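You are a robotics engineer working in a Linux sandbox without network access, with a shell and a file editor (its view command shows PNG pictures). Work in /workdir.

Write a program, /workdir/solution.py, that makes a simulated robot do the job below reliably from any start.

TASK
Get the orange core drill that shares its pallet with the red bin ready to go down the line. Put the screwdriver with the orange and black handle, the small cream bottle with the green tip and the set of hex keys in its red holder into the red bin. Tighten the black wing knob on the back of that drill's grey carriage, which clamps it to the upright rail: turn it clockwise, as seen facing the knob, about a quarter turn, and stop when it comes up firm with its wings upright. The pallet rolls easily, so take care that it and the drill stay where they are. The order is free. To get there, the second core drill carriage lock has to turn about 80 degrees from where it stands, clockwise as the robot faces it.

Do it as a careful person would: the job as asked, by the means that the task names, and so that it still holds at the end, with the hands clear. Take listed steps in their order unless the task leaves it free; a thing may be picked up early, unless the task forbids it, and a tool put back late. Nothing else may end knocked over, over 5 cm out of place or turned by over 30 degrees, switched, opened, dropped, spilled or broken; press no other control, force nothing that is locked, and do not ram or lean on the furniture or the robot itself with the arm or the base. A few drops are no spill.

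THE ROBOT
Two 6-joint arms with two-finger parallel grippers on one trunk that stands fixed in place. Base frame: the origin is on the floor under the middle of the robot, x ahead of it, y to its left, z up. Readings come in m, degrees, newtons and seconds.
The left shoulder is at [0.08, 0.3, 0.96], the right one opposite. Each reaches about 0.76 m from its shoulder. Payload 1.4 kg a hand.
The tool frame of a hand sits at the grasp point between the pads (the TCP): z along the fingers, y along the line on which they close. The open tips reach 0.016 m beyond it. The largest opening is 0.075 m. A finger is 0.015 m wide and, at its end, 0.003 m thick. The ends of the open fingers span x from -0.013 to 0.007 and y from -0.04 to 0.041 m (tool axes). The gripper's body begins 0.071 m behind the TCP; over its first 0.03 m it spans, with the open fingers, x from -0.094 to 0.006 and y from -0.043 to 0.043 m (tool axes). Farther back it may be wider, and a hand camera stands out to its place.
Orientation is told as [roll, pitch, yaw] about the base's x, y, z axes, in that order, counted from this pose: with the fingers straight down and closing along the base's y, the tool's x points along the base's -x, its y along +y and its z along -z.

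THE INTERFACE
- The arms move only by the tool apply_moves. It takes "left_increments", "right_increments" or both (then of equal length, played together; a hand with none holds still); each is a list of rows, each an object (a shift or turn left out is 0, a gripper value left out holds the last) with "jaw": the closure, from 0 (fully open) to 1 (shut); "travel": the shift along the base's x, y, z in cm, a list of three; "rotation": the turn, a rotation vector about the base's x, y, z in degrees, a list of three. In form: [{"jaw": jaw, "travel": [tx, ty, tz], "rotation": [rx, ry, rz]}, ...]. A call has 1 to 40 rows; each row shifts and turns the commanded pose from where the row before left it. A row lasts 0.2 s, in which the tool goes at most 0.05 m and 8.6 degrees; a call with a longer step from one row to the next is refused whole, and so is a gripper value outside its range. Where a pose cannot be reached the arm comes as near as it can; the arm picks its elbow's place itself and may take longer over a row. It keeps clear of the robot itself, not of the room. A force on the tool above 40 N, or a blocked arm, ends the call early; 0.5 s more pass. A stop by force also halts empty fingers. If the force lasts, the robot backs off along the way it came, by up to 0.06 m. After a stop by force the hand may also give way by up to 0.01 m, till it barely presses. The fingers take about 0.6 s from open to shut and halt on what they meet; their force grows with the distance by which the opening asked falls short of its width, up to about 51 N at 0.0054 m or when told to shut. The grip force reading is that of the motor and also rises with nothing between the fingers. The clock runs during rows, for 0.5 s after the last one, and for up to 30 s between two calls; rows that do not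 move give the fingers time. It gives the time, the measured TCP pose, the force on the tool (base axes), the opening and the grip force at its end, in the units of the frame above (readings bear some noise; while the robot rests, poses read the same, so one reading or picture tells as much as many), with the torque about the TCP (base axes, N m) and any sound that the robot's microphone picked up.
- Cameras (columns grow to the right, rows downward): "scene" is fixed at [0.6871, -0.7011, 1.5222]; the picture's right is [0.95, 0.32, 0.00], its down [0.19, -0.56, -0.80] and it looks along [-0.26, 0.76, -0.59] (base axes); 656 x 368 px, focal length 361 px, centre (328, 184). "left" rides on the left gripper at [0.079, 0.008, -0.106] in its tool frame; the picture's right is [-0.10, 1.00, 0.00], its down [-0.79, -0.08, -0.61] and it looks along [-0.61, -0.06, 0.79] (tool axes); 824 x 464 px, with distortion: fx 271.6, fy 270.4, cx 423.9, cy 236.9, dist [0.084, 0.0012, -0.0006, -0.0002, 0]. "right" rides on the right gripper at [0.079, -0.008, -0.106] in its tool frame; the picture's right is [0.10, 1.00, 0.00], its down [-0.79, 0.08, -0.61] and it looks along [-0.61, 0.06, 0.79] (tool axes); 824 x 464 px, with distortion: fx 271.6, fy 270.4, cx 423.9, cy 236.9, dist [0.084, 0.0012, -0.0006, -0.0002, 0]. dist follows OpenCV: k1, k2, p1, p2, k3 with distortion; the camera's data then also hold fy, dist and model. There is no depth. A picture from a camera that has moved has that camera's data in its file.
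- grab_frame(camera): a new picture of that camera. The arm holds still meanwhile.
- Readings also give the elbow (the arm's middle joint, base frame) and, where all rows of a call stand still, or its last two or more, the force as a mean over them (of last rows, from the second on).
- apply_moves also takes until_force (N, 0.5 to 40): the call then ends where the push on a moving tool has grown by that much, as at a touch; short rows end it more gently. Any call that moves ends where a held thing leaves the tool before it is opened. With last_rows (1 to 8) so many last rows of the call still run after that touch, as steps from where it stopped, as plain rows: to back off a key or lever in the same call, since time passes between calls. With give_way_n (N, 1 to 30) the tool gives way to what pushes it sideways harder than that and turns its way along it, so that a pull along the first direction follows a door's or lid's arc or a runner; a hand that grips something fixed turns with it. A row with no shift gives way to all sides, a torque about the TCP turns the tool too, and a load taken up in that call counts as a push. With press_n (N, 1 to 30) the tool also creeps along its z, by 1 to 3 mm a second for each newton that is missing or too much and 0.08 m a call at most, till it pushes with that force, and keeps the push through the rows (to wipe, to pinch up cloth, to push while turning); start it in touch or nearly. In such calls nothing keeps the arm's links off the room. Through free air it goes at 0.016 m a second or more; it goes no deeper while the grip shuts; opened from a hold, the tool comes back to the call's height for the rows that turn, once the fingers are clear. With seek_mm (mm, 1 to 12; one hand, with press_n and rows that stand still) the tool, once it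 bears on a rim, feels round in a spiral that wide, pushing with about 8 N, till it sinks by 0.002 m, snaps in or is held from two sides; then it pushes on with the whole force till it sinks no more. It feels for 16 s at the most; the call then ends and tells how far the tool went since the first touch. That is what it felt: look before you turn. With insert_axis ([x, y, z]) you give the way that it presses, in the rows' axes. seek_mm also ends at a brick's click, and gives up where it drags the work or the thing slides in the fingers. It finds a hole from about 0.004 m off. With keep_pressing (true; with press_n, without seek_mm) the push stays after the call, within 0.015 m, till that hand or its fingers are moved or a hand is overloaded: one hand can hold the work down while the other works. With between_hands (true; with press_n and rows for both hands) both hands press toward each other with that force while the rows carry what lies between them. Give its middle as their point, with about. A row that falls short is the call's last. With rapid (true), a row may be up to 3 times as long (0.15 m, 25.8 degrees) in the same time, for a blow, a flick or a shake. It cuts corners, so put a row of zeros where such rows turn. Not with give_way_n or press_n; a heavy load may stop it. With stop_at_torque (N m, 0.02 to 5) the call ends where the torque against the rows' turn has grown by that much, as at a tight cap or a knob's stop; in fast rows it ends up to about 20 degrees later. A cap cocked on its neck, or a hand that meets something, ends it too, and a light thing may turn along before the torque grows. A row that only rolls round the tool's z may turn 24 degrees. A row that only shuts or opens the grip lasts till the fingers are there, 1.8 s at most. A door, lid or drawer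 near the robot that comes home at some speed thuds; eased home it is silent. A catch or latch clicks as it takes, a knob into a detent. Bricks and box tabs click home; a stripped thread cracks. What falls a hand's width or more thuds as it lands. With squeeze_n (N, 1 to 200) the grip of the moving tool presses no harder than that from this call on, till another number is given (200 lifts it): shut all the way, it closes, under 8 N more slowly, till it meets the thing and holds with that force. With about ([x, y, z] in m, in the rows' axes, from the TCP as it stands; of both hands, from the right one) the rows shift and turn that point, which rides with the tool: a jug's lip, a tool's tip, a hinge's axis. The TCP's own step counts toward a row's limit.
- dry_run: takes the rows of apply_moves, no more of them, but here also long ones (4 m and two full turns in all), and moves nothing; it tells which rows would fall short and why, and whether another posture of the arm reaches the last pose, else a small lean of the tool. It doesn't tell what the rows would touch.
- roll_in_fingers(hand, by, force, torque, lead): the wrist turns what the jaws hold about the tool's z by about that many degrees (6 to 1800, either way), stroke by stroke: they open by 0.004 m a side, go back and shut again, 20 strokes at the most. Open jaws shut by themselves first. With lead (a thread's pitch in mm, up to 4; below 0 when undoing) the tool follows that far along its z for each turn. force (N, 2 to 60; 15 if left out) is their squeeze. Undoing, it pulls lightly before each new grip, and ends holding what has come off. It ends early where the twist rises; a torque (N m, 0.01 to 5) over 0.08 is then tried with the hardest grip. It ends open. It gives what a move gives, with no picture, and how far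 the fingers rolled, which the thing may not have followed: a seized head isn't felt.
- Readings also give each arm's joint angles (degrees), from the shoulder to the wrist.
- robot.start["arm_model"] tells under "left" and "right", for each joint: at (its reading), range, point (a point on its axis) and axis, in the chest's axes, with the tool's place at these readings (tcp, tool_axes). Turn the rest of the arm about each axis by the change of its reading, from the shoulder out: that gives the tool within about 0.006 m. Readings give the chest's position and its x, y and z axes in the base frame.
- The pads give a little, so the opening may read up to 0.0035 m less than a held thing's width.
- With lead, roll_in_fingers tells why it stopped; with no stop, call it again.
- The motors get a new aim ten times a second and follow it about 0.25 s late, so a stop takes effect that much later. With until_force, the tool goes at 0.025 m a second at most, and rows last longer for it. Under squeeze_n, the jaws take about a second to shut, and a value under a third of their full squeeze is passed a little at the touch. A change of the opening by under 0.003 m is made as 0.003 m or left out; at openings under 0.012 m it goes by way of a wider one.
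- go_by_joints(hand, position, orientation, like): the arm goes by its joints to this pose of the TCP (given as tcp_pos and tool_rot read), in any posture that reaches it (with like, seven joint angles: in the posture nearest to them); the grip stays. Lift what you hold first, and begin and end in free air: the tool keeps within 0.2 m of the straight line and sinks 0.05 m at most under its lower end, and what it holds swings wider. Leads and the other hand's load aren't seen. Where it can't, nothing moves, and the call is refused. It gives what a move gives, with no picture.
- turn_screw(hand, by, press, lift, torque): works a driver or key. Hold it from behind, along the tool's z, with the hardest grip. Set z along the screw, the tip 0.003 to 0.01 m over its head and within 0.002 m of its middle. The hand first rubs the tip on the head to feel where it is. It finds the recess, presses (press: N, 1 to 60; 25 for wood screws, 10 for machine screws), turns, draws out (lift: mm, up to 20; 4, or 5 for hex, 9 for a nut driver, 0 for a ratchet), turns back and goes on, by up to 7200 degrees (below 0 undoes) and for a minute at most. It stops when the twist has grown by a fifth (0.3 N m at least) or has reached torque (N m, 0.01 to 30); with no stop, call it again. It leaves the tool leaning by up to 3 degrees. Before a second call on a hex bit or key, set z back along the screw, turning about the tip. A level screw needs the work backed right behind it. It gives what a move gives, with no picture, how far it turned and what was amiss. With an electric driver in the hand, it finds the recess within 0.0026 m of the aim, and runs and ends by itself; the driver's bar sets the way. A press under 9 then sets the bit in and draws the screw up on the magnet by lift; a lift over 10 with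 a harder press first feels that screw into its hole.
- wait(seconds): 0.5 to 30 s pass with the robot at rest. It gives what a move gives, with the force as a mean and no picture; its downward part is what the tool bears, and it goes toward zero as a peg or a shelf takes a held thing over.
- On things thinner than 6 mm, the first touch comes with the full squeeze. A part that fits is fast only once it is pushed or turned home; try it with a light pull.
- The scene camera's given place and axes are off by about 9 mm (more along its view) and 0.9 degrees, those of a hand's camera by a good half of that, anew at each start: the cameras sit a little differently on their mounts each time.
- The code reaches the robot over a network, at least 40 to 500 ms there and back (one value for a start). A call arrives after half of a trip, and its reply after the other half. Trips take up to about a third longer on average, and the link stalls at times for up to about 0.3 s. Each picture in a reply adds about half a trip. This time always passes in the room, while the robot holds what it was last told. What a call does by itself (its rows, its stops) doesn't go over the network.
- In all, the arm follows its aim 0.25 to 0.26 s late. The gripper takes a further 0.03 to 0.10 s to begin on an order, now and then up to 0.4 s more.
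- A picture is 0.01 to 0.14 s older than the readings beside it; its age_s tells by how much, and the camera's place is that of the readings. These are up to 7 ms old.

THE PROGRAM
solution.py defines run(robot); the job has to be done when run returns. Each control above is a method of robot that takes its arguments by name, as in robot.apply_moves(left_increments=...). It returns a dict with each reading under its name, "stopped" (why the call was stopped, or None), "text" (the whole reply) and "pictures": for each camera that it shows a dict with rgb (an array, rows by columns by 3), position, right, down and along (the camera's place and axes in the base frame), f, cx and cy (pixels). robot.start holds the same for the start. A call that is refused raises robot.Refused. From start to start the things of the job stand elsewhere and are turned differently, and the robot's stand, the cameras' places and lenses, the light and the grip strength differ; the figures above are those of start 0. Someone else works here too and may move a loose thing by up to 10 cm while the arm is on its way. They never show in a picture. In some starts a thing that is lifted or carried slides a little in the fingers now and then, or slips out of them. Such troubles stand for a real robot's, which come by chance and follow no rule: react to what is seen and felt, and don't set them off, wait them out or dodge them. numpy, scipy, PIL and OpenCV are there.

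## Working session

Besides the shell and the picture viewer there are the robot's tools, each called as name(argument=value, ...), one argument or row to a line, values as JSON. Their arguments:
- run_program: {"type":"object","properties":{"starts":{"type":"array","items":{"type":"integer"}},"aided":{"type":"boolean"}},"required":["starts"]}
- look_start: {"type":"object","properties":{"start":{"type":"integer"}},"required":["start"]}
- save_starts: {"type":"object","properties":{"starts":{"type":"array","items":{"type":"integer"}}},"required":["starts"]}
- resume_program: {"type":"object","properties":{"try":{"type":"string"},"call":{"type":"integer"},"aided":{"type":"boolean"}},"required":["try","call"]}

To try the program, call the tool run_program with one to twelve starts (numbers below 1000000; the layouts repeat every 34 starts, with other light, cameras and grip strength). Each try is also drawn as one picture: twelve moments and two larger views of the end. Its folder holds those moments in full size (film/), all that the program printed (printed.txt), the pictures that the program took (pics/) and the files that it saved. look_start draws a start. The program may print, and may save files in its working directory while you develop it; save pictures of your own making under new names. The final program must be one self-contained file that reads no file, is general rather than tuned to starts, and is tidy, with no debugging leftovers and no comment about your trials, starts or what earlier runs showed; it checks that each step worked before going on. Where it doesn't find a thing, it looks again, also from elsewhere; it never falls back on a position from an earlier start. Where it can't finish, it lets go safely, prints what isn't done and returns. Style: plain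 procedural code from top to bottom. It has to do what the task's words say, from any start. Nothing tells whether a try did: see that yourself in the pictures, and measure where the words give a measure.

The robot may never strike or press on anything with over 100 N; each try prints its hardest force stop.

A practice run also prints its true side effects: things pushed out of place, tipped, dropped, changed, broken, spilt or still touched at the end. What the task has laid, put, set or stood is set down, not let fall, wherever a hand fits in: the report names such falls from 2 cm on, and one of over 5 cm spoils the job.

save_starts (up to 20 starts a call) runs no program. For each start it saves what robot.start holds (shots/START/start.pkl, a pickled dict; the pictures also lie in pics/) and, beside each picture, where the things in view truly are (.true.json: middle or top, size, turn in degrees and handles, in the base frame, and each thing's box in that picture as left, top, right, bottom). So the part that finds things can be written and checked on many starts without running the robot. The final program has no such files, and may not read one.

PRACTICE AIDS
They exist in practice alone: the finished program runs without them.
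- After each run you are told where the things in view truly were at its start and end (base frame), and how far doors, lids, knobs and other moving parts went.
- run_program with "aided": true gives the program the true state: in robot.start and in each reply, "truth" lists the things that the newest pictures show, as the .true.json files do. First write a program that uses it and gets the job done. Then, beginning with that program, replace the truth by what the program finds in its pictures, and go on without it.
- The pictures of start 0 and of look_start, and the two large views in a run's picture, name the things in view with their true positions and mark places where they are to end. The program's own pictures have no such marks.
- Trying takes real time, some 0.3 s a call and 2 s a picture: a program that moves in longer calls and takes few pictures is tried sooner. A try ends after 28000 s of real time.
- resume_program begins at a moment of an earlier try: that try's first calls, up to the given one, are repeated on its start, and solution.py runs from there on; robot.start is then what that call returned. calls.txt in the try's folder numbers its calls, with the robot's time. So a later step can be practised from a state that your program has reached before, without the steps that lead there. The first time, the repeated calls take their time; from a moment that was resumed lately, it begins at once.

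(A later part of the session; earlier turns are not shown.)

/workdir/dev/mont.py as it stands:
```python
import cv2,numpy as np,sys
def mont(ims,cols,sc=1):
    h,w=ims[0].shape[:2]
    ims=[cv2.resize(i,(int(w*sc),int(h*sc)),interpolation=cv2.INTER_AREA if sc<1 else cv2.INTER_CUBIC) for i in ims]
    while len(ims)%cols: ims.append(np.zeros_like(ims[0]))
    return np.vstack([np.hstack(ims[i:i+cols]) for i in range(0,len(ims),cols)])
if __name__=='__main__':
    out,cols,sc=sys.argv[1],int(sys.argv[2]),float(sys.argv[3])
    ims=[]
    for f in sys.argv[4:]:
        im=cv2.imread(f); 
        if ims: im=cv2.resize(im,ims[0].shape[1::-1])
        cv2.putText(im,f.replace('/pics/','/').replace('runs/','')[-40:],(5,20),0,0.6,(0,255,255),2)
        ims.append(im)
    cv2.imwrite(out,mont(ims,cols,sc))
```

View /workdir/out/m.png

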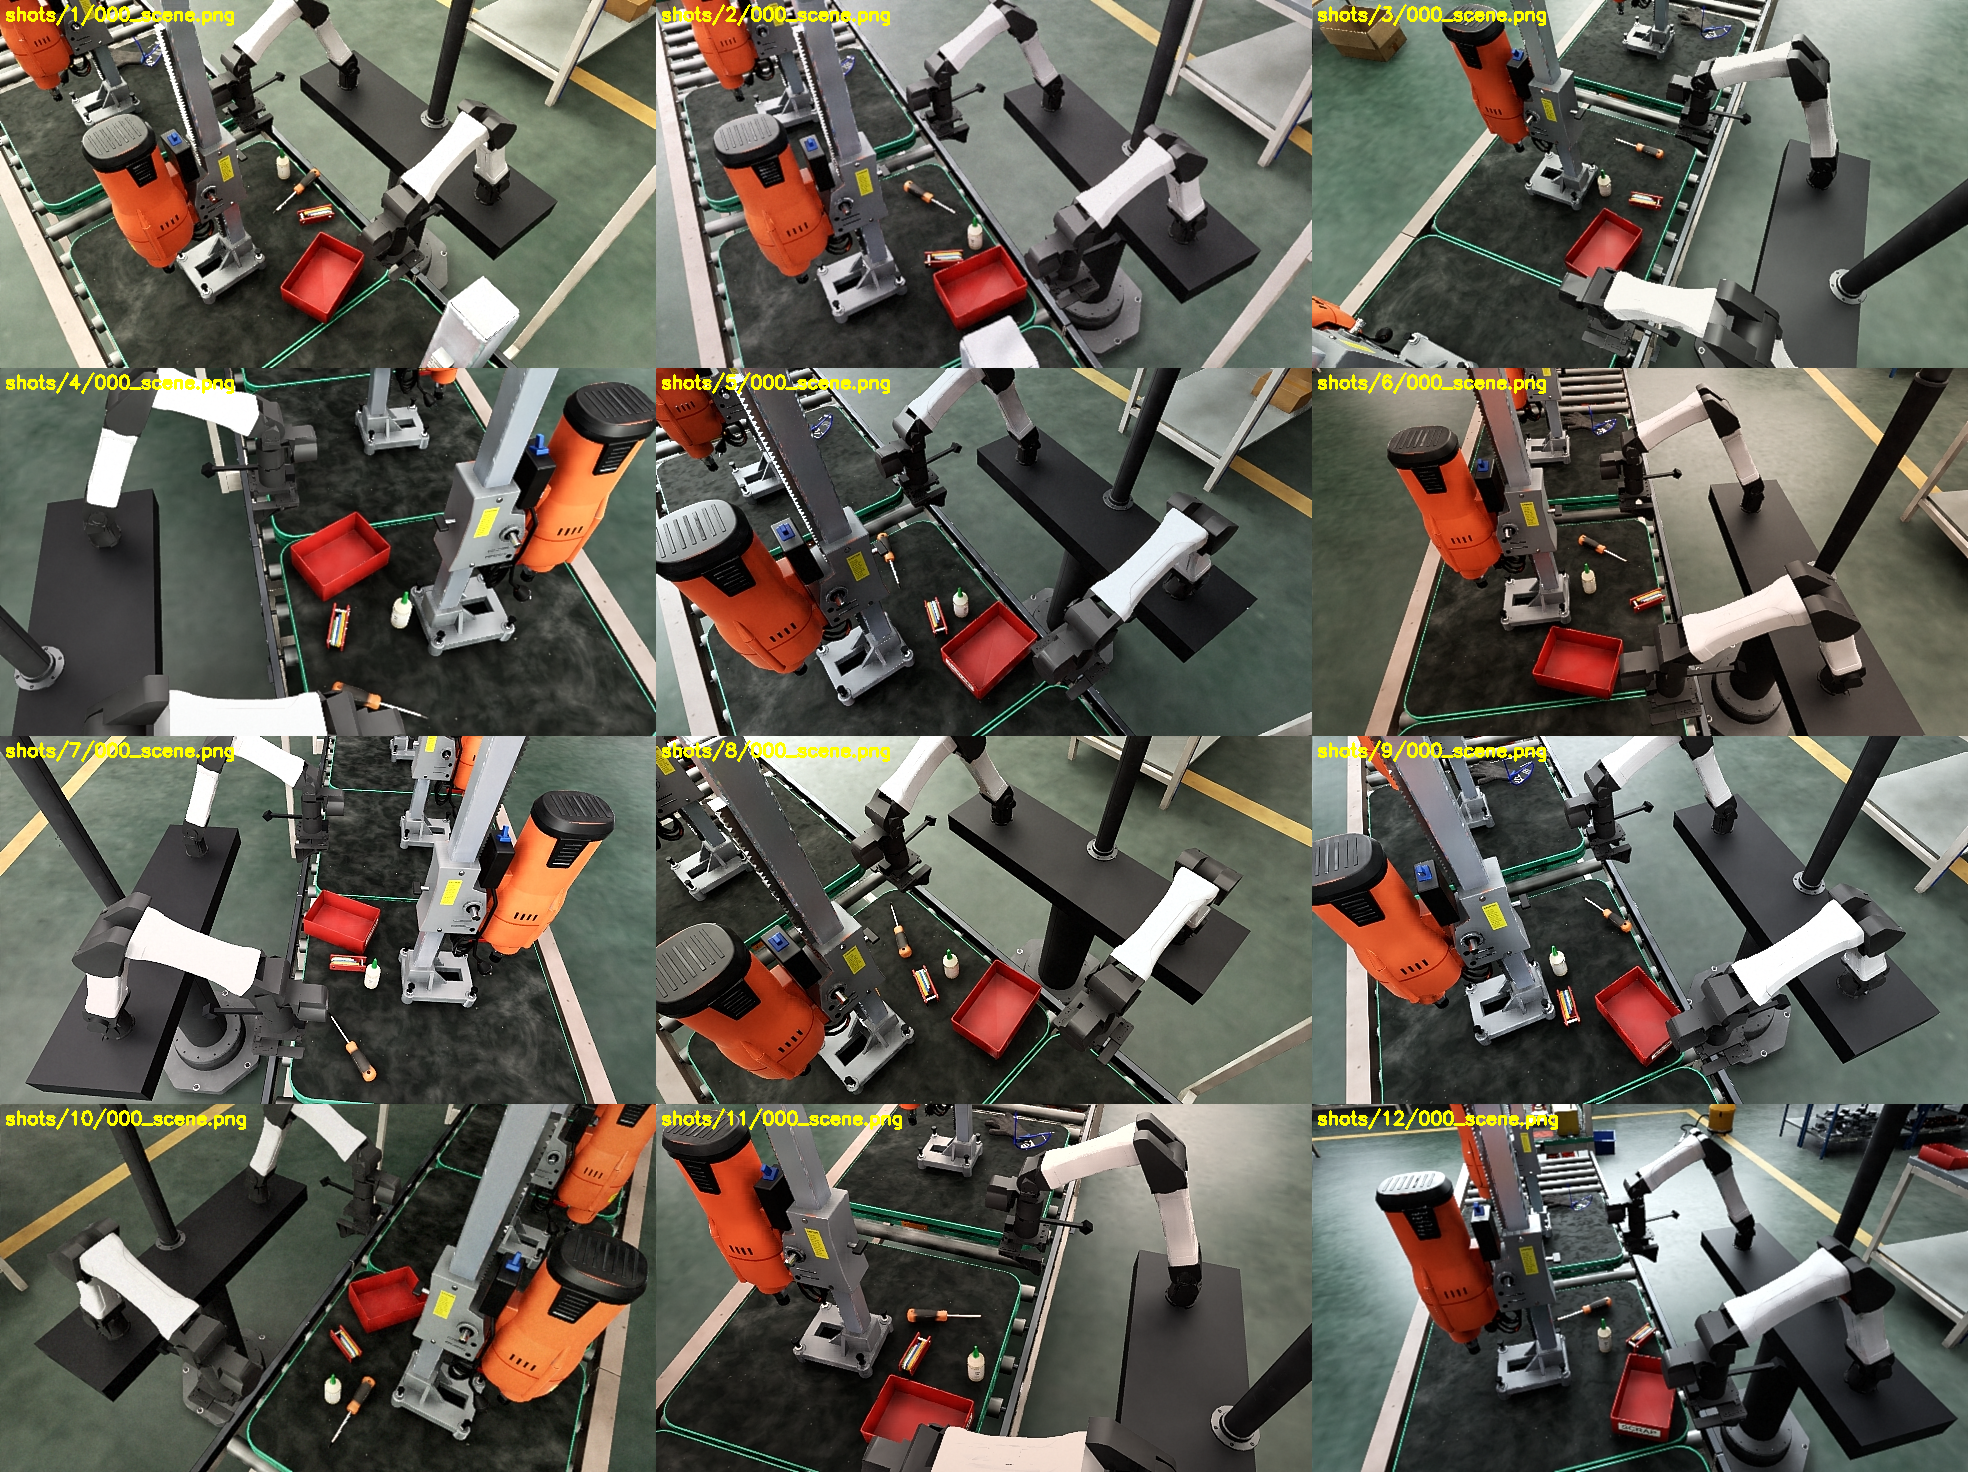

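```bash
cd /workdir; python3 dev/mont.py out/m.png 4 0.6 shots/{1,2,3,4,5,6,7,8,9,10}/pics/000_{right,left}.png; python3 - <<'E'
import json
for c in ['scene','left','right']:
  for t in json.load(open(f'shots/1/pics/000_{c}.true.json'))['things']:
    if 'roller' not in t['name']: print(c,t)
import pickle
for s in range(8):
    d=pickle.load(open(f'shots/{s}/start.pkl','rb'))
    for c,p in d['pictures'].items():
        print(s,c,p['rgb'].shape,p['f'],p['cx'],p['cy'],p.get('fy'),p.get('dist'))
E
```

```text
scene {'name': 'hex key set', 'centre': [0.418, -0.009, 0.734], 'size': [0.105, 0.036, 0.028], 'yaw': -23.0, 'tilt': 0, 'foot_top_z': [0.72, 0.748], 'box': [297, 204, 334, 226]}
scene {'name': 'parts bin', 'centre': [0.532, 0.176, 0.755], 'size': [0.14, 0.2, 0.07], 'yaw': -69.0, 'tilt': 0, 'foot_top_z': [0.72, 0.79], 'box': [281, 232, 364, 324]}
scene {'name': 'threadlock bottle', 'centre': [0.398, -0.204, 0.782], 'size': [0.038, 0.038, 0.125], 'yaw': 2.0, 'tilt': 0, 'foot_top_z': [0.72, 0.845], 'box': [277, 148, 290, 179]}
scene {'name': 'cross screwdriver', 'centre': [0.413, -0.117, 0.735], 'size': [0.204, 0.034, 0.031], 'yaw': 12.0, 'tilt': 0, 'foot_top_z': [0.72, 0.751], 'handles': [[0.358, -0.129, 0.735]], 'box': [273, 169, 320, 214]}
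scene {'name': 'second core drill carriage lock', 'centre': [0.604, -0.042, 1.094], 'handles': [[0.6, -0.042, 1.094]], 'moves': 'turns', 'axis': [1.0, 0.02, 0.0], 'pivot': [0.61, -0.042, 1.094], 'now': 90.0, 'shut_open': [0.0, 180.0], 'box': [237, 149, 248, 162]}
scene {'name': 'core drill', 'centre': [0.72, -0.04, 1.13], 'size': [0.196, 0.164, 0.82], 'yaw': 1.0, 'tilt': 0, 'foot_top_z': [0.72, 1.54], 'box': [152, 0, 266, 304]}
scene {'name': 'second pallet turntable', 'centre': [0.695, -0.06, 0.708], 'moves': 'turns', 'axis': [0.0, 0.0, 1.0], 'pivot': [0.695, -0.06, 0.71], 'now': -0.0, 'shut_open': [0.0, 360.0], 'box': [69, 141, 389, 368]}
scene {'name': 'line pallet', 'centre': [0.695, -0.06, 0.672], 'size': [0.71, 0.655, 0.02], 'yaw': 0.0, 'tilt': 0, 'foot_top_z': [0.662, 0.682], 'box': [270, 275, 388, 368]}
left {'name': 'hex key set', 'centre': [0.418, -0.009, 0.734], 'size': [0.105, 0.036, 0.028], 'yaw': -23.0, 'tilt': 0, 'foot_top_z': [0.72, 0.748], 'box': [25, 82, 154, 209]}
left {'name': 'parts bin', 'centre': [0.532, 0.176, 0.755], 'size': [0.14, 0.2, 0.07], 'yaw': -69.0, 'tilt': 0, 'foot_top_z': [0.72, 0.79], 'box': [189, 138, 416, 324]}
left {'name': 'threadlock bottle', 'centre': [0.398, -0.204, 0.782], 'size': [0.038, 0.038, 0.125], 'yaw': 2.0, 'tilt': 0, 'foot_top_z': [0.72, 0.845]}
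left {'name': 'cross screwdriver', 'centre': [0.413, -0.117, 0.735], 'size': [0.204, 0.034, 0.031], 'yaw': 12.0, 'tilt': 0, 'foot_top_z': [0.72, 0.751], 'handles': [[0.358, -0.129, 0.735]], 'box': [-65, 107, 103, 229]}
left {'name': 'second core drill carriage lock', 'centre': [0.604, -0.042, 1.094], 'handles': [[0.6, -0.042, 1.094]], 'moves': 'turns', 'axis': [1.0, 0.02, 0.0], 'pivot': [0.61, -0.042, 1.094], 'now': 90.0, 'shut_open': [0.0, 180.0]}
left {'name': 'core drill', 'centre': [0.72, -0.04, 1.13], 'size': [0.196, 0.164, 0.82], 'yaw': 1.0, 'tilt': 0, 'foot_top_z': [0.72, 1.54], 'box': [13, 279, 261, 506]}
left {'name': 'second pallet turntable', 'centre': [0.695, -0.06, 0.708], 'moves': 'turns', 'axis': [0.0, 0.0, 1.0], 'pivot': [0.695, -0.06, 0.71], 'now': -0.0, 'shut_open': [0.0, 360.0], 'box': [-76, 11, 422, 417]}
left {'name': 'line pallet', 'centre': [0.695, -0.06, 0.672], 'size': [0.71, 0.655, 0.02], 'yaw': 0.0, 'tilt': 0, 'foot_top_z': [0.662, 0.682], 'box': [-77, 5, 424, 351]}
right {'name': 'hex key set', 'centre': [0.418, -0.009, 0.734], 'size': [0.105, 0.036, 0.028], 'yaw': -23.0, 'tilt': 0, 'foot_top_z': [0.72, 0.748], 'box': [628, 108, 792, 225]}
right {'name': 'parts bin', 'centre': [0.532, 0.176, 0.755], 'size': [0.14, 0.2, 0.07], 'yaw': -69.0, 'tilt': 0, 'foot_top_z': [0.72, 0.79], 'box': [684, 173, 911, 365]}
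right {'name': 'threadlock bottle', 'centre': [0.398, -0.204, 0.782], 'size': [0.038, 0.038, 0.125], 'yaw': 2.0, 'tilt': 0, 'foot_top_z': [0.72, 0.845], 'box': [489, 119, 570, 206]}
right {'name': 'cross screwdriver', 'centre': [0.413, -0.117, 0.735], 'size': [0.204, 0.034, 0.031], 'yaw': 12.0, 'tilt': 0, 'foot_top_z': [0.72, 0.751], 'handles': [[0.358, -0.129, 0.735]], 'box': [565, 31, 661, 239]}
right {'name': 'second core drill carriage lock', 'centre': [0.604, -0.042, 1.094], 'handles': [[0.6, -0.042, 1.094]], 'moves': 'turns', 'axis': [1.0, 0.02, 0.0], 'pivot': [0.61, -0.042, 1.094], 'now': 90.0, 'shut_open': [0.0, 180.0]}
right {'name': 'core drill', 'centre': [0.72, -0.04, 1.13], 'size': [0.196, 0.164, 0.82], 'yaw': 1.0, 'tilt': 0, 'foot_top_z': [0.72, 1.54], 'box': [576, 296, 705, 491]}
right {'name': 'second pallet turntable', 'centre': [0.695, -0.06, 0.708], 'moves': 'turns', 'axis': [0.0, 0.0, 1.0], 'pivot': [0.695, -0.06, 0.71], 'now': -0.0, 'shut_open': [0.0, 360.0], 'box': [317, 19, 922, 443]}
right {'name': 'line pallet', 'centre': [0.695, -0.06, 0.672], 'size': [0.71, 0.655, 0.02], 'yaw': 0.0, 'tilt': 0, 'foot_top_z': [0.662, 0.682], 'box': [347, 16, 922, 104]}
0 scene (368, 656, 3) 361.4 328.0 184.0 None None
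0 right (464, 824, 3) 271.6 423.9 236.9 270.4 [ 0.084   0.0012 -0.0006 -0.0002  0.    ]
0 left (464, 824, 3) 271.6 423.9 236.9 270.4 [ 0.084   0.0012 -0.0006 -0.0002  0.    ]
1 scene (368, 656, 3) 488.1 328.0 184.0 None None
1 right (464, 824, 3) 271.6 423.9 236.9 270.4 [ 0.084   0.0012 -0.0006 -0.0002  0.    ]
1 left (464, 824, 3) 271.6 423.9 236.9 270.4 [ 0.084   0.0012 -0.0006 -0.0002  0.    ]
2 scene (368, 656, 3) 505.5 328.0 184.0 None None
2 right (464, 824, 3) 271.6 423.9 236.9 270.4 [ 0.084   0.0012 -0.0006 -0.0002  0.    ]
2 left (464, 824, 3) 271.6 423.9 236.9 270.4 [ 0.084   0.0012 -0.0006 -0.0002  0.    ]
3 scene (368, 656, 3) 371.5 328.0 184.0 None None
3 right (464, 824, 3) 271.6 423.9 236.9 270.4 [ 0.084   0.0012 -0.0006 -0.0002  0.    ]
3 left (464, 824, 3) 271.6 423.9 236.9 270.4 [ 0.084   0.0012 -0.0006 -0.0002  0.    ]
4 scene (368, 656, 3) 505.5 328.0 184.0 None None
4 right (464, 824, 3) 271.6 423.9 236.9 270.4 [ 0.084   0.0012 -0.0006 -0.0002  0.    ]
4 left (464, 824, 3) 271.6 423.9 236.9 270.4 [ 0.084   0.0012 -0.0006 -0.0002  0.    ]
5 scene (368, 656, 3) 401.4 328.0 184.0 None None
5 right (464, 824, 3) 271.6 423.9 236.9 270.4 [ 0.084   0.0012 -0.0006 -0.0002  0.    ]
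5 left (464, 824, 3) 271.6 423.9 236.9 270.4 [ 0.084   0.0012 -0.0006 -0.0002  0.    ]
6 scene (368, 656, 3) 378.3 328.0 184.0 None None
6 right (464, 824, 3) 271.6 423.9 236.9 270.4 [ 0.084   0.0012 -0.0006 -0.0002  0.    ]
6 left (464, 824, 3) 271.6 423.9 236.9 270.4 [ 0.084   0.0012 -0.0006 -0.0002  0.    ]
7 scene (368, 656, 3) 374.5 328.0 184.0 None None
7 right (464, 824, 3) 271.6 423.9 236.9 270.4 [ 0.084   0.0012 -0.0006 -0.0002  0.    ]
7 left (464, 824, 3) 271.6 423.9 236.9 270.4 [ 0.084   0.0012 -0.0006 -0.0002  0.    ]
```

View /workdir/out/m.png

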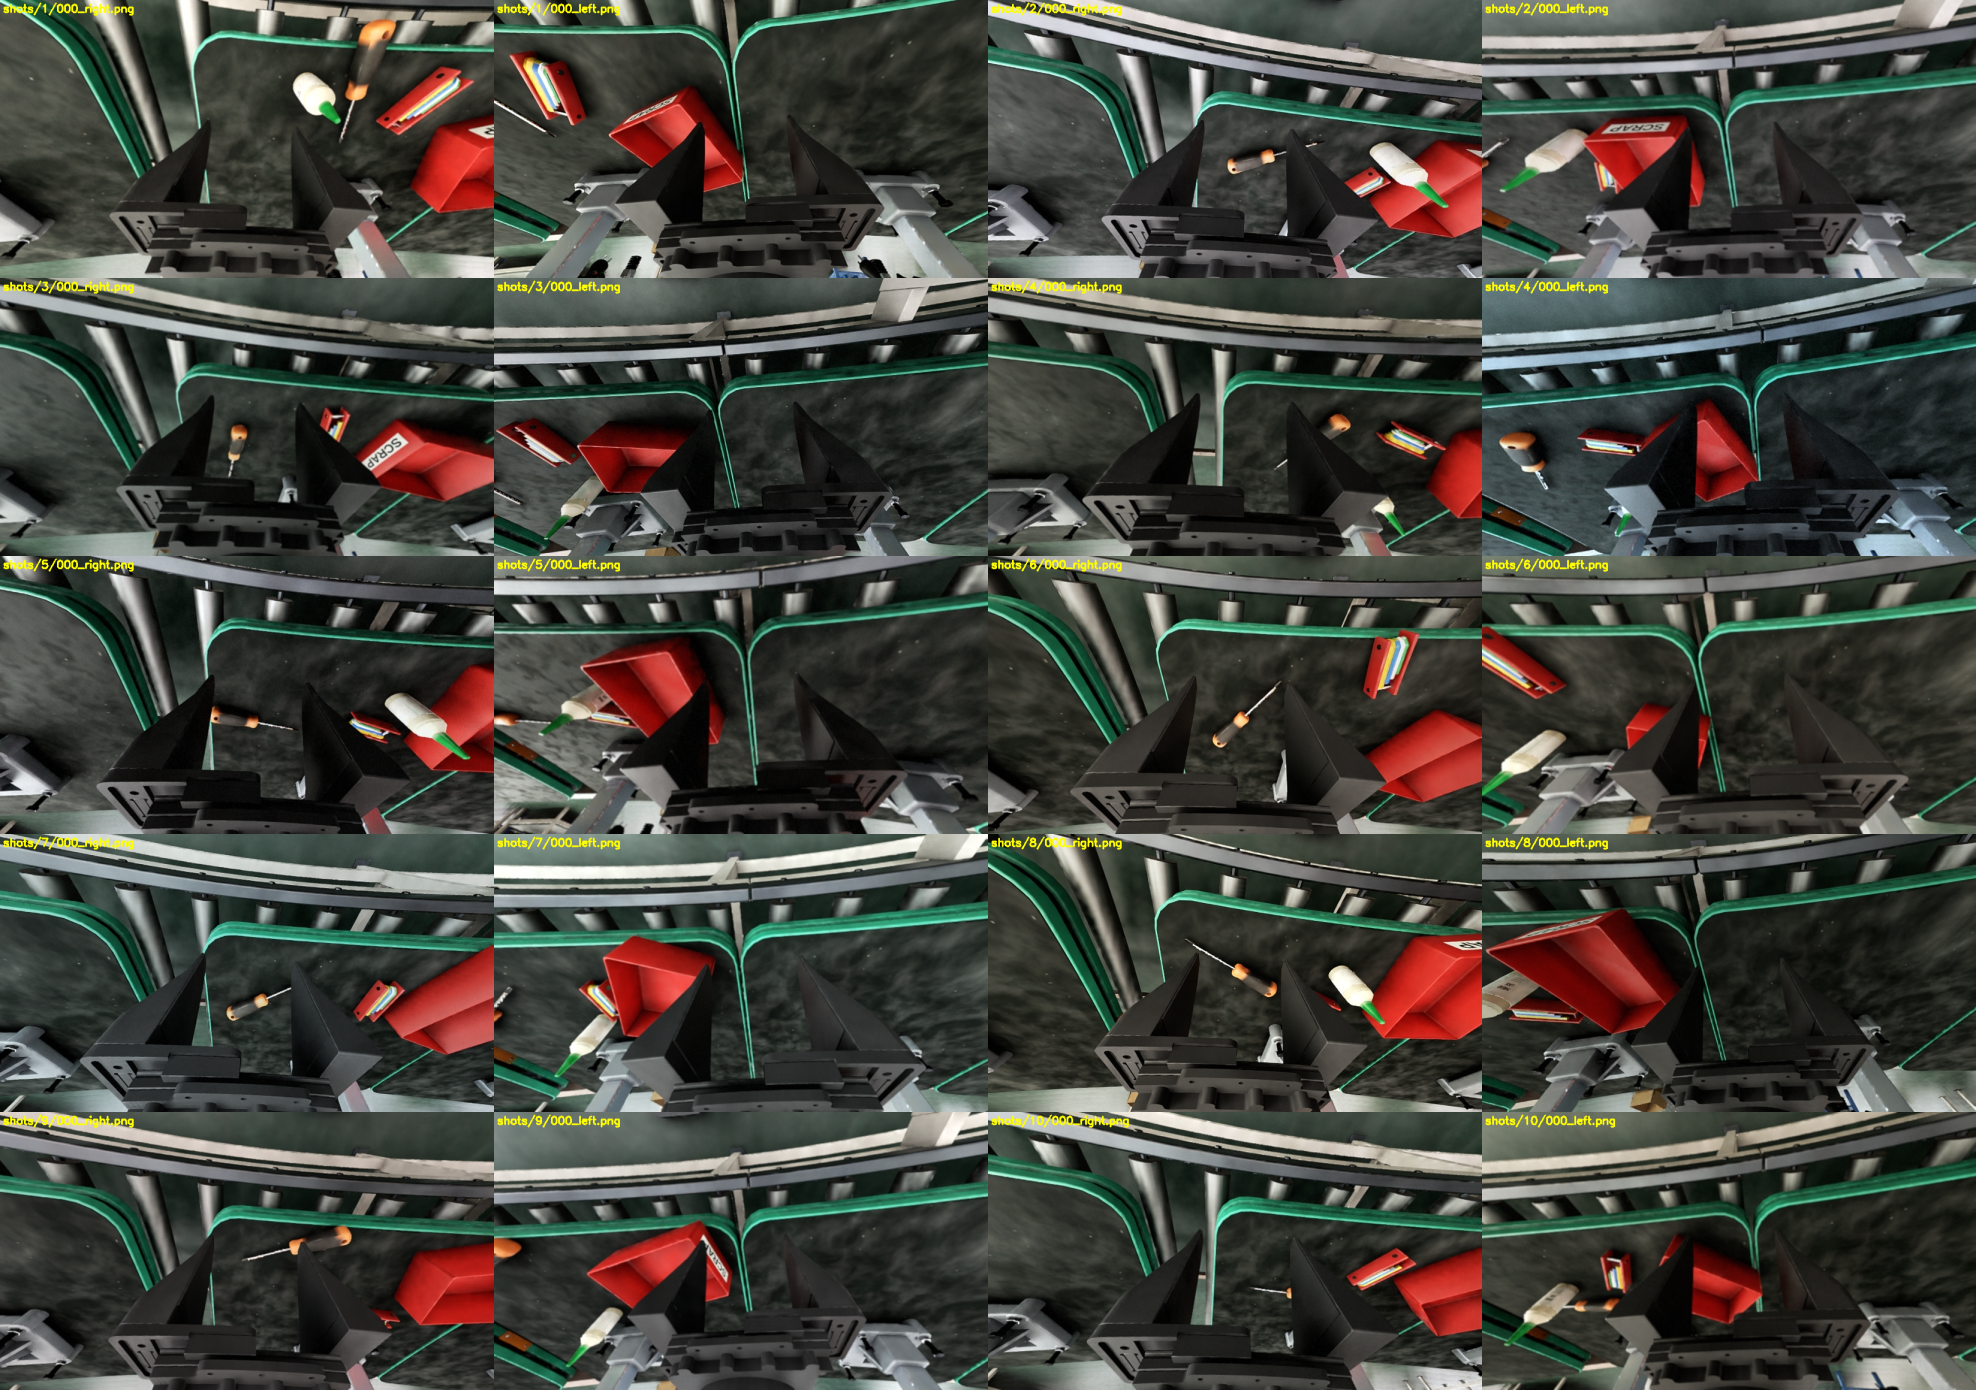

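```bash
cd /workdir; cat > dev/kin.py <<'E'
import numpy as np, time, pickle
from scipy.spatial.transform import Rotation as Rot

DOWN = np.diag([-1.0, 1.0, -1.0])
def rot(v): return Rot.from_rotvec(v).as_matrix()
def tool_R(rpy): return Rot.from_euler('xyz', rpy, degrees=True).as_matrix() @ DOWN
J = [0, 1, 3, 4, 5, 6]
def poe(model, q):
    R, p = np.eye(3), np.zeros(3)
    pts=[];axs=[]
    for k, j in enumerate(J):
        a = np.array(model['axis'][j]); a = a/np.linalg.norm(a); c = np.array(model['point'][j])
        pts.append(R@c+p); axs.append(R@a)
        Rj = rot(a*np.radians(q[k]-model['at'][j]))
        p = R@(c-Rj@c)+p; R = R@Rj
    return R@np.array(model['tcp'])+p+[0,0,0.96], R@np.array(model['tool_axes']).T, np.array(pts)+[0,0,.96], np.array(axs)
if __name__=='__main__':
    np.set_printoptions(precision=4,suppress=True)
    for s in range(3):
      d=pickle.load(open(f'shots/{s}/start.pkl','rb'))
      for h in ['left','right']:
        m=d['arm_model'][h]
        p,R,pts,axs=poe(m,[0,0,0,0,90,0])
        print(h,p,R.round(3).tolist()); print(np.hstack([pts,axs]))
        p,R,_,_=poe(m,np.array(m['at'])[J]); print(np.abs(R-tool_R(d[h+'_tool_rot'])).max(), np.abs(R.T-tool_R(d[h+'_tool_rot'])).max())
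E
python3 dev/kin.py | head -40; python3 - <<'E'
import cv2
a=cv2.imread('/workdir/shots/4/pics/000_scene.png')[0:170,180:340]; b=cv2.imread('/workdir/shots/7/pics/000_scene.png')[0:170,230:390]; c=cv2.imread('/workdir/shots/12/pics/000_scene.png')[20:190,280:440]
import numpy as np
cv2.imwrite('/workdir/out/m.png',cv2.resize(np.hstack([a,b,c]),None,fx=3,fy=3,interpolation=cv2.INTER_CUBIC))
E
```

```text
left [0.0641 0.3    1.7093] [[1.0, -0.0, 0.0], [0.0, 1.0, -0.0], [-0.0, 0.0, 1.0]]
[[ 0.06    0.3     0.9191  0.      0.     -1.    ]
 [ 0.08    0.3     0.96   -0.0001  1.      0.    ]
 [ 0.08    0.3     1.224  -0.0001  1.      0.    ]
 [ 0.02    0.2999  1.469  -0.0001  1.     -0.    ]
 [-0.0194  0.3     1.543  -1.     -0.0001  0.0001]
 [ 0.02    0.3     1.5783 -0.      0.     -1.    ]]
0.0005390777841864498 0.0006
right [ 0.0641 -0.3     1.7093] [[1.0, -0.0, 0.0], [0.0, 1.0, 0.0], [-0.0, 0.0, 1.0]]
[[ 0.06   -0.3     0.9191  0.      0.      1.    ]
 [ 0.08   -0.3     0.96    0.      1.      0.    ]
 [ 0.08   -0.3     1.224   0.      1.      0.    ]
 [ 0.0201 -0.3     1.469   0.      1.      0.    ]
 [-0.0195 -0.3     1.543   1.     -0.     -0.    ]
 [ 0.0201 -0.3     1.5783  0.      0.0001  1.    ]]
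0.0007359319321361205 0.006790651415223732
left [0.064  0.3    1.7093] [[1.0, 0.0, 0.0], [-0.0, 1.0, -0.0], [-0.0, 0.0, 1.0]]
[[ 0.06    0.3     0.9191  0.      0.     -1.    ]
 [ 0.08    0.3     0.96   -0.      1.      0.    ]
 [ 0.08    0.3     1.2239 -0.      1.      0.    ]
 [ 0.02    0.3     1.469  -0.      1.     -0.    ]
 [-0.0195  0.3     1.543  -1.     -0.      0.0001]
 [ 0.02    0.3     1.5783 -0.0002  0.     -1.    ]]
0.0006 0.024917000835247168
right [ 0.064  -0.3     1.7093] [[1.0, -0.0, 0.0], [0.0, 1.0, -0.0], [0.0, 0.0, 1.0]]
[[ 0.06   -0.3     0.9191  0.      0.      1.    ]
 [ 0.08   -0.3     0.96   -0.0001  1.      0.    ]
 [ 0.08   -0.3     1.224  -0.0001  1.      0.    ]
 [ 0.02   -0.3     1.469  -0.0001  1.     -0.    ]
 [-0.0195 -0.3     1.5429  1.      0.0001 -0.    ]
 [ 0.02   -0.3001  1.5783  0.     -0.0001  1.    ]]
0.0004093485847762677 0.007353964876273305
left [0.064  0.3    1.7093] [[1.0, -0.0, 0.0], [0.0, 1.0, 0.0], [-0.0, -0.0, 1.0]]
[[ 0.06    0.3     0.9191  0.      0.     -1.    ]
 [ 0.08    0.3     0.96   -0.0001  1.      0.    ]
 [ 0.08    0.3     1.224  -0.0001  1.      0.    ]
 [ 0.0201  0.2999  1.469  -0.0001  1.     -0.    ]
 [-0.0194  0.3     1.543  -1.     -0.0001  0.    ]
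 [ 0.0201  0.3     1.5783 -0.     -0.     -1.    ]]
0.0008546742923881336 0.004345328365898309
```

View /workdir/out/m.png

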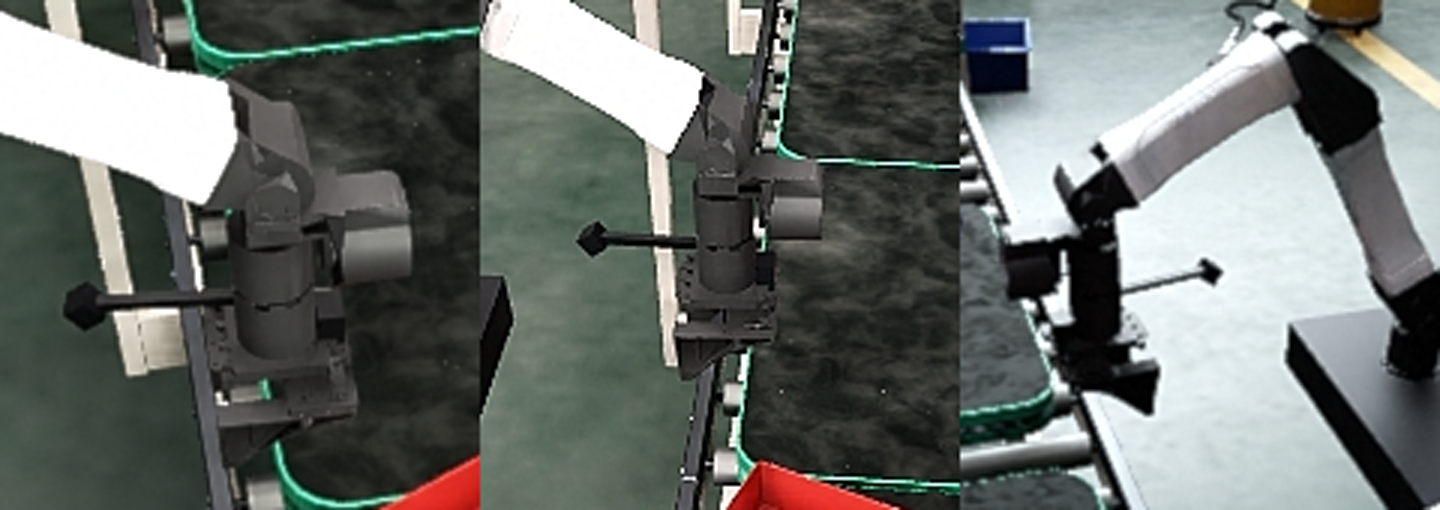

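```bash
cd /workdir; cat > dev/base.py <<'E'
import numpy as np, cv2, pickle, time
from scipy.spatial.transform import Rotation as Rot
DOWN = np.diag([-1.0, 1.0, -1.0])
SIDE = {'left': 1.0, 'right': -1.0}
def tool_R(rpy): return Rot.from_euler('xyz', rpy, degrees=True).as_matrix() @ DOWN
def Rz(a): return Rot.from_rotvec(np.multiply.outer(a,[0,0,1.])).as_matrix()
def Ry(a): return Rot.from_rotvec(np.multiply.outer(a,[0,1.,0])).as_matrix()
def Rx(a): return Rot.from_rotvec(np.multiply.outer(a,[1.,0,0])).as_matrix()
LO=np.radians([-148,-88,2,-88,-88,-118]); HI=np.radians([148,118,175,88,88,118])
WT=np.array([0.044,0,0.1663]); L1=0.264; FA=np.array([-0.06,0,0.245]); L3=0.074
def fk(h,q):
    q=np.asarray(q); R0=Rz(q[...,0])
    sh=np.array([0.06,0.3*SIDE[h],0.96])+R0@np.array([0.02,0,0])
    el=sh+R0@Ry(q[...,1])@np.array([0,0,L1])
    w1=el+R0@Ry(q[...,1]+q[...,2])@FA
    R3=R0@Ry(q[...,1]+q[...,2]+q[...,3])
    w=w1+R3@np.array([0,0,L3])
    R=R3@Rx(q[...,4])@Rz(q[...,5])
    return w+R@WT,R
def ik(h,p,R):
    w=p-R@WT-np.array([0.06,0.3*SIDE[h],0.96])
    a0=np.arctan2(w[...,1],w[...,0])
    M=np.swapaxes(Rz(a0),-1,-2)@R
    a4=np.arcsin(np.clip(-M[...,1,2],-1,1)); pit=np.arctan2(M[...,0,2],M[...,2,2])%(2*np.pi); a5=np.arctan2(M[...,1,0],M[...,1,1])
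    r=np.hypot(w[...,0],w[...,1])-0.02-L3*np.sin(pit); z=w[...,2]-L3*np.cos(pit)
    L2=np.linalg.norm(FA); d=np.hypot(r,z)
    c=(d*d-L1*L1-L2*L2)/(2*L1*L2); b=np.arccos(np.clip(c,-1,1))
    a1=np.arctan2(r,z)-np.arctan2(L2*np.sin(b),L1+L2*np.cos(b)); a2=b-np.arctan2(FA[0],FA[2])
    q=np.stack([a0,a1,a2,pit-a1-a2,a4,a5],-1)
    return q,(np.abs(c)<1)&np.all((q>LO)&(q<HI),-1)
def joints(h,r):
    j=np.radians(r[h+'_joint angles']); s=-SIDE[h]
    return np.array([s*j[0],j[1],j[3],j[4],s*(j[5]-np.pi/2),s*j[6]])
def pose(h,r): return np.array(r[h+'_tcp_pos']),tool_R(r[h+'_tool_rot'])
def rows_between(p0,R0,p1,R1,step=0.03,deg=6):
    rv=Rot.from_matrix(R1@R0.T).as_rotvec(degrees=True)
    n=int(max(1,np.ceil(np.linalg.norm(p1-p0)/step),np.ceil(np.linalg.norm(rv)/deg)))
    return [{'travel':((p1-p0)*100/n).tolist(),'rotation':(rv/n).tolist()} for _ in range(n)]
def hand_R(yaw,tilt,roll=0):
    return Rz(np.radians(yaw))@Ry(np.radians(180-tilt))@Rz(np.radians(roll))
E
cat > dev/e1.py <<'E'
def run(robot):
    np.set_printoptions(precision=4,suppress=True)
    log=[robot.start]
    cmd={h:pose(h,robot.start) for h in SIDE}
    def go(h,p,R,pic=(),jaw=None):
        p=np.array(p,float); q,ok=ik(h,p,R)
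        if not ok: print('unreachable',h,p,np.degrees(q)); return
        rows=rows_between(*cmd[h],p,R)
        if jaw is not None: rows[0]['jaw']=jaw
        t=time.time()
        r=robot.apply_moves(**{h+'_increments':rows}); cmd[h]=(p,R); log.append(r)
        pm,Rm=pose(h,r)
        print(h,'t',r['time_s'],'real %.1f'%(time.time()-t),len(rows),'dp',(pm-p)*1000,'dR',Rot.from_matrix(Rm@R.T).as_rotvec(degrees=True).round(1),'dq',np.degrees(joints(h,r)-q).round(1),r[h+'_ft_force'],r['stopped'],list(r.get('pictures',{})))
        for c in pic:
            t=time.time(); g=robot.grab_frame(camera=c); log.append(g); print('  grab %.1f'%(time.time()-t),list(g['pictures']),pose(h,g)[0]-pm)
        return r
    r=go('left',[0.40,0.25,0.95],hand_R(0,0),['left']); print(r['text']); print(r.keys()); print(log[-1]['text'], log[-1].keys())
    for i in range(2): go('left',[0.40,0.25,0.95],hand_R(0,0))
    go('left',[0.40,0.10,0.98],hand_R(-20,0),['left'])
    go('left',[0.36,0.10,0.98],hand_R(-20,-20),['left'])
    go('left',[0.50,0.10,0.93],hand_R(-20,20,40),['left'])
    go('left',[0.48,0.15,0.88],hand_R(-20,10,-60),['left'])
    go('left',[0.45,0.15,1.05],hand_R(-20,50,0),['left'])
    go('left',[0.52,0.03,1.09],hand_R(0,90,0),['left','scene'])
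    go('left',[0.56,0.01,1.09],hand_R(0,90,90),['left','scene'])
    go('left',[0.61,0.01,1.095],hand_R(0,90,90),['left'])
    go('left',[0.50,0.05,1.09],hand_R(0,90,0))
    go('left',[0.45,0.1,0.95],hand_R(0,0,0))
    go('right',[0.45,-0.1,1.02],hand_R(90,55,0),['right','left'])
    go('left',[0.45,0.1,0.95],hand_R(0,0,90),['right'])
    go('left',[0.45,0.1,0.95],hand_R(0,0,90),['right','left'],jaw=0.5)
    pickle.dump([dict(x) for x in log],open('log.pkl','wb'))
E
cat dev/base.py dev/e1.py > solution.py
```

```text
(no output)
```

run_program(
  starts=[0],
  aided=true,
)

```text
start 0: the program crashed; ended at 2 s after 2 calls; force stops 0; side effects: none; picture: runs/004_start0/film.png
truly, at the start (base frame, m): hex key set middle [0.468, -0.037, 0.734], turned 58.0 degrees; parts bin middle [0.555, 0.209, 0.755], turned -98.0 degrees; threadlock bottle middle [0.561, -0.041, 0.782], turned -147.0 degrees; cross screwdriver middle [0.491, -0.221, 0.735], turned 136.0 degrees; second core drill carriage lock middle [0.654, 0.008, 1.094], turned to 90.0 degrees (shut 0.0, open 180.0); conveyor roller middle [0.745, 0.285, 0.637], turned to -0.0 degrees (shut 0.0, open 360.0); conveyor roller middle [0.745, -0.34, 0.637], turned to 0.0 degrees (shut 0.0, open 360.0); conveyor roller middle [0.745, -0.215, 0.637], turned to -0.0 degrees (shut 0.0, open 360.0); conveyor roller middle [0.745, 0.412, 0.637], turned to -0.0 degrees (shut 0.0, open 360.0); conveyor roller middle [0.745, 0.16, 0.637], turned to -0.0 degrees (shut 0.0, open 360.0)
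truly, at the end (base frame, m): hex key set middle [0.468, -0.037, 0.734], turned 58.0 degrees; parts bin middle [0.555, 0.209, 0.755], turned -98.0 degrees; threadlock bottle middle [0.561, -0.041, 0.782], turned -147.0 degrees; cross screwdriver middle [0.491, -0.221, 0.735], turned 136.0 degrees; second core drill carriage lock middle [0.654, 0.008, 1.094], turned to 90.0 degrees (shut 0.0, open 180.0); core drill middle [0.77, 0.01, 1.13], turned 1.0 degrees; conveyor roller middle [0.745, -0.34, 0.637], turned to 0.0 degrees (shut 0.0, open 360.0); conveyor roller middle [0.745, -0.215, 0.637], turned to -0.0 degrees (shut 0.0, open 360.0)
truly, parts that move: second core drill carriage lock turns from 0 (shut) to 180 (open) degrees: 90 at the start, 90 to 90 on the way, 90 at the end; conveyor roller turns from 0 (shut) to 360 (open) degrees: -0 at the start, -0 to -0 on the way, -0 at the end; conveyor roller turns from 0 (shut) to 360 (open) degrees: 0 at the start, 0 to 0 on the way, 0 at the end; conveyor roller turns from 0 (shut) to 360 (open) degrees: -0 at the start, -0 to -0 on the way, -0 at the end; conveyor roller turns from 0 (shut) to 360 (open) degrees: -0 at the start, -0 to -0 on the way, -0 at the end; conveyor roller turns from 0 (shut) to 360 (open) degrees: -0 at the start, -0 to -0 on the way, -0 at the end
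left t 1.3 real 2.9 3 dp [-2.3 -0.7 -7.5] dR [-0.2  0.9 -0.2] dq [-0.1  0.5  1.2 -0.8  0.3  0.1] [5.0, 0.3, -0.9] None []
Traceback (most recent call last):
  File "solution.py", line 57, in run
    r=go('left',[0.40,0.25,0.95],hand_R(0,0),['left']); print(r['text']); print(r.keys()); print(log[-1]['text'], log[-1].keys())
  File "solution.py", line 55, in go
    t=time.time(); g=robot.grab_frame(camera=c); log.append(g); print('  grab %.1f'%(time.time()-t),list(g['pictures']),pose(h,g)[0]-pm)
                                                                                                                        ~~~~^^^^^
  File "solution.py", line 34, in pose
    def pose(h,r): return np.array(r[h+'_tcp_pos']),tool_R(r[h+'_tool_rot'])
                                   ~^^^^^^^^^^^^^^
KeyError: 'left_tcp_pos'
```

```bash
cd /workdir; sed -i "s/,pose(h,g)\[0\]-pm)/)/" dev/e1.py; cat dev/base.py dev/e1.py > solution.py; ls -R runs/004_start0 | head -40
```

```text
runs/004_start0:
calls.txt
film
film.png
pics
printed.txt
solution.py

runs/004_start0/film:
00_0s.png
01_0s.png
02_0s.png
03_0s.png
04_0s.png
05_0s.png
06_2s.png
07_2s.png
08_2s.png
09_2s.png
10_2s.png
11_2s.png

runs/004_start0/pics:
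000_left.json
000_left.png
000_right.json
000_right.png
000_scene.json
000_scene.png
002_left.json
002_left.png
```

run_program(
  starts=[0],
  aided=true,
)

```text
start 0: the program ran to its end; ended at 37 s after 27 calls; force stops 0; side effects: none; picture: runs/005_start0/film.png
truly, at the start (base frame, m): hex key set middle [0.468, -0.037, 0.734], turned 58.0 degrees; parts bin middle [0.555, 0.209, 0.755], turned -98.0 degrees; threadlock bottle middle [0.561, -0.041, 0.782], turned -147.0 degrees; cross screwdriver middle [0.491, -0.221, 0.735], turned 136.0 degrees; second core drill carriage lock middle [0.654, 0.008, 1.094], turned to 90.0 degrees (shut 0.0, open 180.0); conveyor roller middle [0.745, 0.285, 0.637], turned to -0.0 degrees (shut 0.0, open 360.0); conveyor roller middle [0.745, -0.34, 0.637], turned to 0.0 degrees (shut 0.0, open 360.0); conveyor roller middle [0.745, -0.215, 0.637], turned to -0.0 degrees (shut 0.0, open 360.0); conveyor roller middle [0.745, 0.412, 0.637], turned to -0.0 degrees (shut 0.0, open 360.0); conveyor roller middle [0.745, 0.16, 0.637], turned to -0.0 degrees (shut 0.0, open 360.0)
truly, at the end (base frame, m): hex key set middle [0.468, -0.037, 0.734], turned 58.0 degrees; parts bin middle [0.555, 0.209, 0.755], turned -98.0 degrees; threadlock bottle middle [0.561, -0.041, 0.782], turned -147.0 degrees; cross screwdriver middle [0.491, -0.221, 0.735], turned 136.0 degrees; second core drill carriage lock middle [0.654, 0.008, 1.094], turned to 90.0 degrees (shut 0.0, open 180.0); core drill middle [0.77, 0.01, 1.13], turned 1.0 degrees; second core drill feed shaft middle [0.762, 0.01, 1.089], turned to 1.3 degrees (shut 0.0, open 360.0); second core drill water valve middle [0.829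, -0.005, 0.947], turned to 0.0 degrees (shut 0.0, open 80.0); second pallet turntable middle [0.745, -0.01, 0.708], turned to -0.0 degrees (shut 0.0, open 360.0); second core drill carriage middle [0.832, 0.01, 1.103], slid to -0.0003 (shut 0.0, open 0.256); second core drill switch middle [0.782, 0.013, 1.236], turned to -25.0 degrees (shut -25.0, open 25.0); line pallet middle [0.745, -0.01, 0.672], turned 0.0 degrees; conveyor roller middle [0.745, 0.16, 0.637], turned to -0.0 degrees (shut 0.0, open 360.0); conveyor roller middle [0.745, 0.035, 0.637], turned to -0.0 degrees (shut 0.0, open 360.0)
truly, parts that move: second core drill carriage lock turns from 0 (shut) to 180 (open) degrees: 90 at the start, 90 to 90 on the way, 90 at the end; conveyor roller turns from 0 (shut) to 360 (open) degrees: -0 at the start, -0 to -0 on the way, -0 at the end; conveyor roller turns from 0 (shut) to 360 (open) degrees: 0 at the start, 0 to 0 on the way, 0 at the end; conveyor roller turns from 0 (shut) to 360 (open) degrees: -0 at the start, -0 to -0 on the way, -0 at the end; conveyor roller turns from 0 (shut) to 360 (open) degrees: -0 at the start, -0 to -0 on the way, -0 at the end; conveyor roller turns from 0 (shut) to 360 (open) degrees: -0 at the start, -0 to -0 on the way, -0 at the end; second core drill feed shaft turns from 0 (shut) to 360 (open) degrees: 1.3 at the start, 1.3 to 1.3 on the way, 1.3 at the end; second core drill water valve turns from 0 (shut) to 80 (open) degrees: 0 at the start, 0 to 0 on the way, 0 at the end
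(['stopped', 'text', 'time_s', 'left_tcp_pos', 'left_tool_rot', 'left_ft_force', 'left_torque', 'left_grip_width', 'left_finger_force', 'left_joint angles', 'left_elbow', 'right_tcp_pos', 'right_tool_rot', 'right_ft_force', 'right_torque', 'right_grip_width', 'right_finger_force', 'right_joint angles', 'right_elbow', "left joints allow a turn about the tool's z of", 'chest position', 'chest axes', 'truth', 'pictures'])
taken dict_keys(['stopped', 'text', 'taken', 'truth', 'pictures'])
left t 2.3 real 1.7 1 dp [-2.1 -1.  -8.4] dR [-0.3  1.  -0.1] dq [ 0.   0.6  1.2 -0.9  0.4  0. ] [-0.7, 0.7, -2.4] None []
left t 3.2 real 1.2 1 dp [-2.  -1.  -8.4] dR [-0.3  1.  -0.1] dq [ 0.   0.6  1.2 -0.9  0.4  0. ] [-0.4, 0.6, -2.7] None []
unreachable left [0.4  0.1  0.98] [-29.4195  40.9502  48.8378  90.212   -0.      -9.4195]
unreachable left [0.36 0.1  0.98] [-30.7716  61.848   16.9773 120.8495   3.6649 -10.1359]
left t 6.0 real 3.6 11 dp [-2.6  2.1  4.1] dR [0.2 0.3 0.5] dq [-0.  -0.4 -0.3  1.1 -0.1 -0.4] [-8.3, 4.4, -1.9] None []
  grab 3.3 ['left']
left t 10.3 real 5.3 17 dp [ 0.5 -0.1 -4.1] dR [ 0.5  0.6 -0.4] dq [-0.1  1.  -0.8  0.5 -0.3  0.3] [6.7, -1.8, -0.3] None []
  grab 2.0 ['left']
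left t 13.6 real 4.2 12 dp [ 0.   2.8 -2.5] dR [0.4 0.8 0.5] dq [ 0.3  0.4 -0.4  0.9 -0.2 -0.1] [2.3, 0.0, 1.2] None []
  grab 3.3 ['left']
left t 16.3 real 3.6 8 dp [-1.7  4.2 -2.5] dR [ 0.1  0.7 -0.2] dq [ 0.4 -0.8  0.8  1.   0.7 -0.6] [-5.3, 6.5, -0.3] None []
  grab 2.2 ['left']
  grab 1.1 ['scene']
left t 20.4 real 6.8 15 dp [-0.6  2.4  2.5] dR [-0.3  0.2  0.1] dq [ 0.1 -0.7  0.1  0.9  0.  -0.6] [-2.5, 2.3, -1.9] None []
  grab 2.1 ['left']
  grab 1.2 ['scene']
left t 21.9 real 2.4 2 dp [-3.3  1.7  6.1] dR [-0.7 -0.3  0.3] dq [-0.2 -0.9  0.3  0.2 -0.5 -0.5] [-8.9, 6.8, -1.2] None []
  grab 1.9 ['left']
left t 25.8 real 6.1 15 dp [ 1.6 -0.8 -0.3] dR [0.4 0.4 0. ] dq [ 0.1  0.3 -0.8  1.1  0.  -0. ] [4.0, -2.8, -0.3] None []
unreachable left [0.45 0.1  0.95] [-24.7416  56.574   27.5244  95.9016  -0.     -24.7416]
right t 30.4 real 8.2 18 dp [ 0.  -1.3  2.9] dR [-0.5 -0.4 -0.5] dq [ 0.  -0.6  0.1 -0.1  0.7  0.5] [2.3, -0.3, 1.8] None []
  grab 3.3 ['right']
  grab 2.1 ['left']
left t 35.5 real 8.3 20 dp [0.3 2.9 4.3] dR [-0.5 -0.2  0.6] dq [ 0.4 -0.7  0.2  0.   0.3 -0.1] [-1.5, 0.8, -0.3] None []
  grab 2.5 ['right']
left t 36.8 real 2.1 1 dp [0.7 2.4 4.7] dR [-0.5 -0.2  0.5] dq [ 0.4 -0.4 -0.4  0.4  0.3 -0.1] [-6.2, 2.9, -2.1] None []
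  grab 1.9 ['right']
  grab 2.2 ['left']
```

```bash
cd /workdir; ls runs/005_start0 runs/005_start0/pics | tr '\n' ' '; head -c 1500 runs/005_start0/printed.txt | tail -c 700; head -8 runs/005_start0/calls.txt | cut -c1-200; python3 dev/mont.py out/m.png 3 0.8 $(ls runs/005_start0/pics/*.png | grep -v 000_ | grep -v scene)
```

```text
runs/005_start0: calls.txt film film.png log.pkl pics printed.txt solution.py  runs/005_start0/pics: 000_left.json 000_left.png 000_right.json 000_right.png 000_scene.json 000_scene.png 002_left.json 002_left.png 007_left.json 007_left.png 009_left.json 009_left.png 012_left.json 012_left.png 014_left.json 014_left.png 015_scene.json 015_scene.png 017_left.json 017_left.png 018_scene.json 018_scene.png 020_left.json 020_left.png 024_right.json 024_right.png 025_left.json 025_left.png 028_right.json 028_right.png 030_right.json 030_right.png 031_left.json 031_left.png tion: [0.0001, 0.0002, 0.9602]
chest axes: [[1.0, 0.0, 0.0], [0.0, 1.0, 0.0], [0.0, 0.0, 1.0]]
dict_keys(['stopped', 'text', 'time_s', 'left_tcp_pos', 'left_tool_rot', 'left_ft_force', 'left_torque', 'left_grip_width', 'left_finger_force', 'left_joint angles', 'left_elbow', 'right_tcp_pos', 'right_tool_rot', 'right_ft_force', 'right_torque', 'right_grip_width', 'right_finger_force', 'right_joint angles', 'right_elbow', "left joints allow a turn about the tool's z of", 'chest position', 'chest axes', 'truth', 'pictures'])
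taken dict_keys(['stopped', 'text', 'taken', 'truth', 'pictures'])
left t 2.3 real 1.7 1 dp [-2.1 -1.  -8.4] dR [-0.3  1.  -0.1] dq [ 0.   0.6  1.2 -0.9  0.4  0. ] [-0.7, 0.1 1.2 s apply_moves
2 1.4 s grab_frame
3 2.3 s apply_moves
4 3.2 s apply_moves
5 6.0 s apply_moves
6 6.2 s grab_frame
7 10.3 s apply_moves
8 10.5 s grab_frame
```

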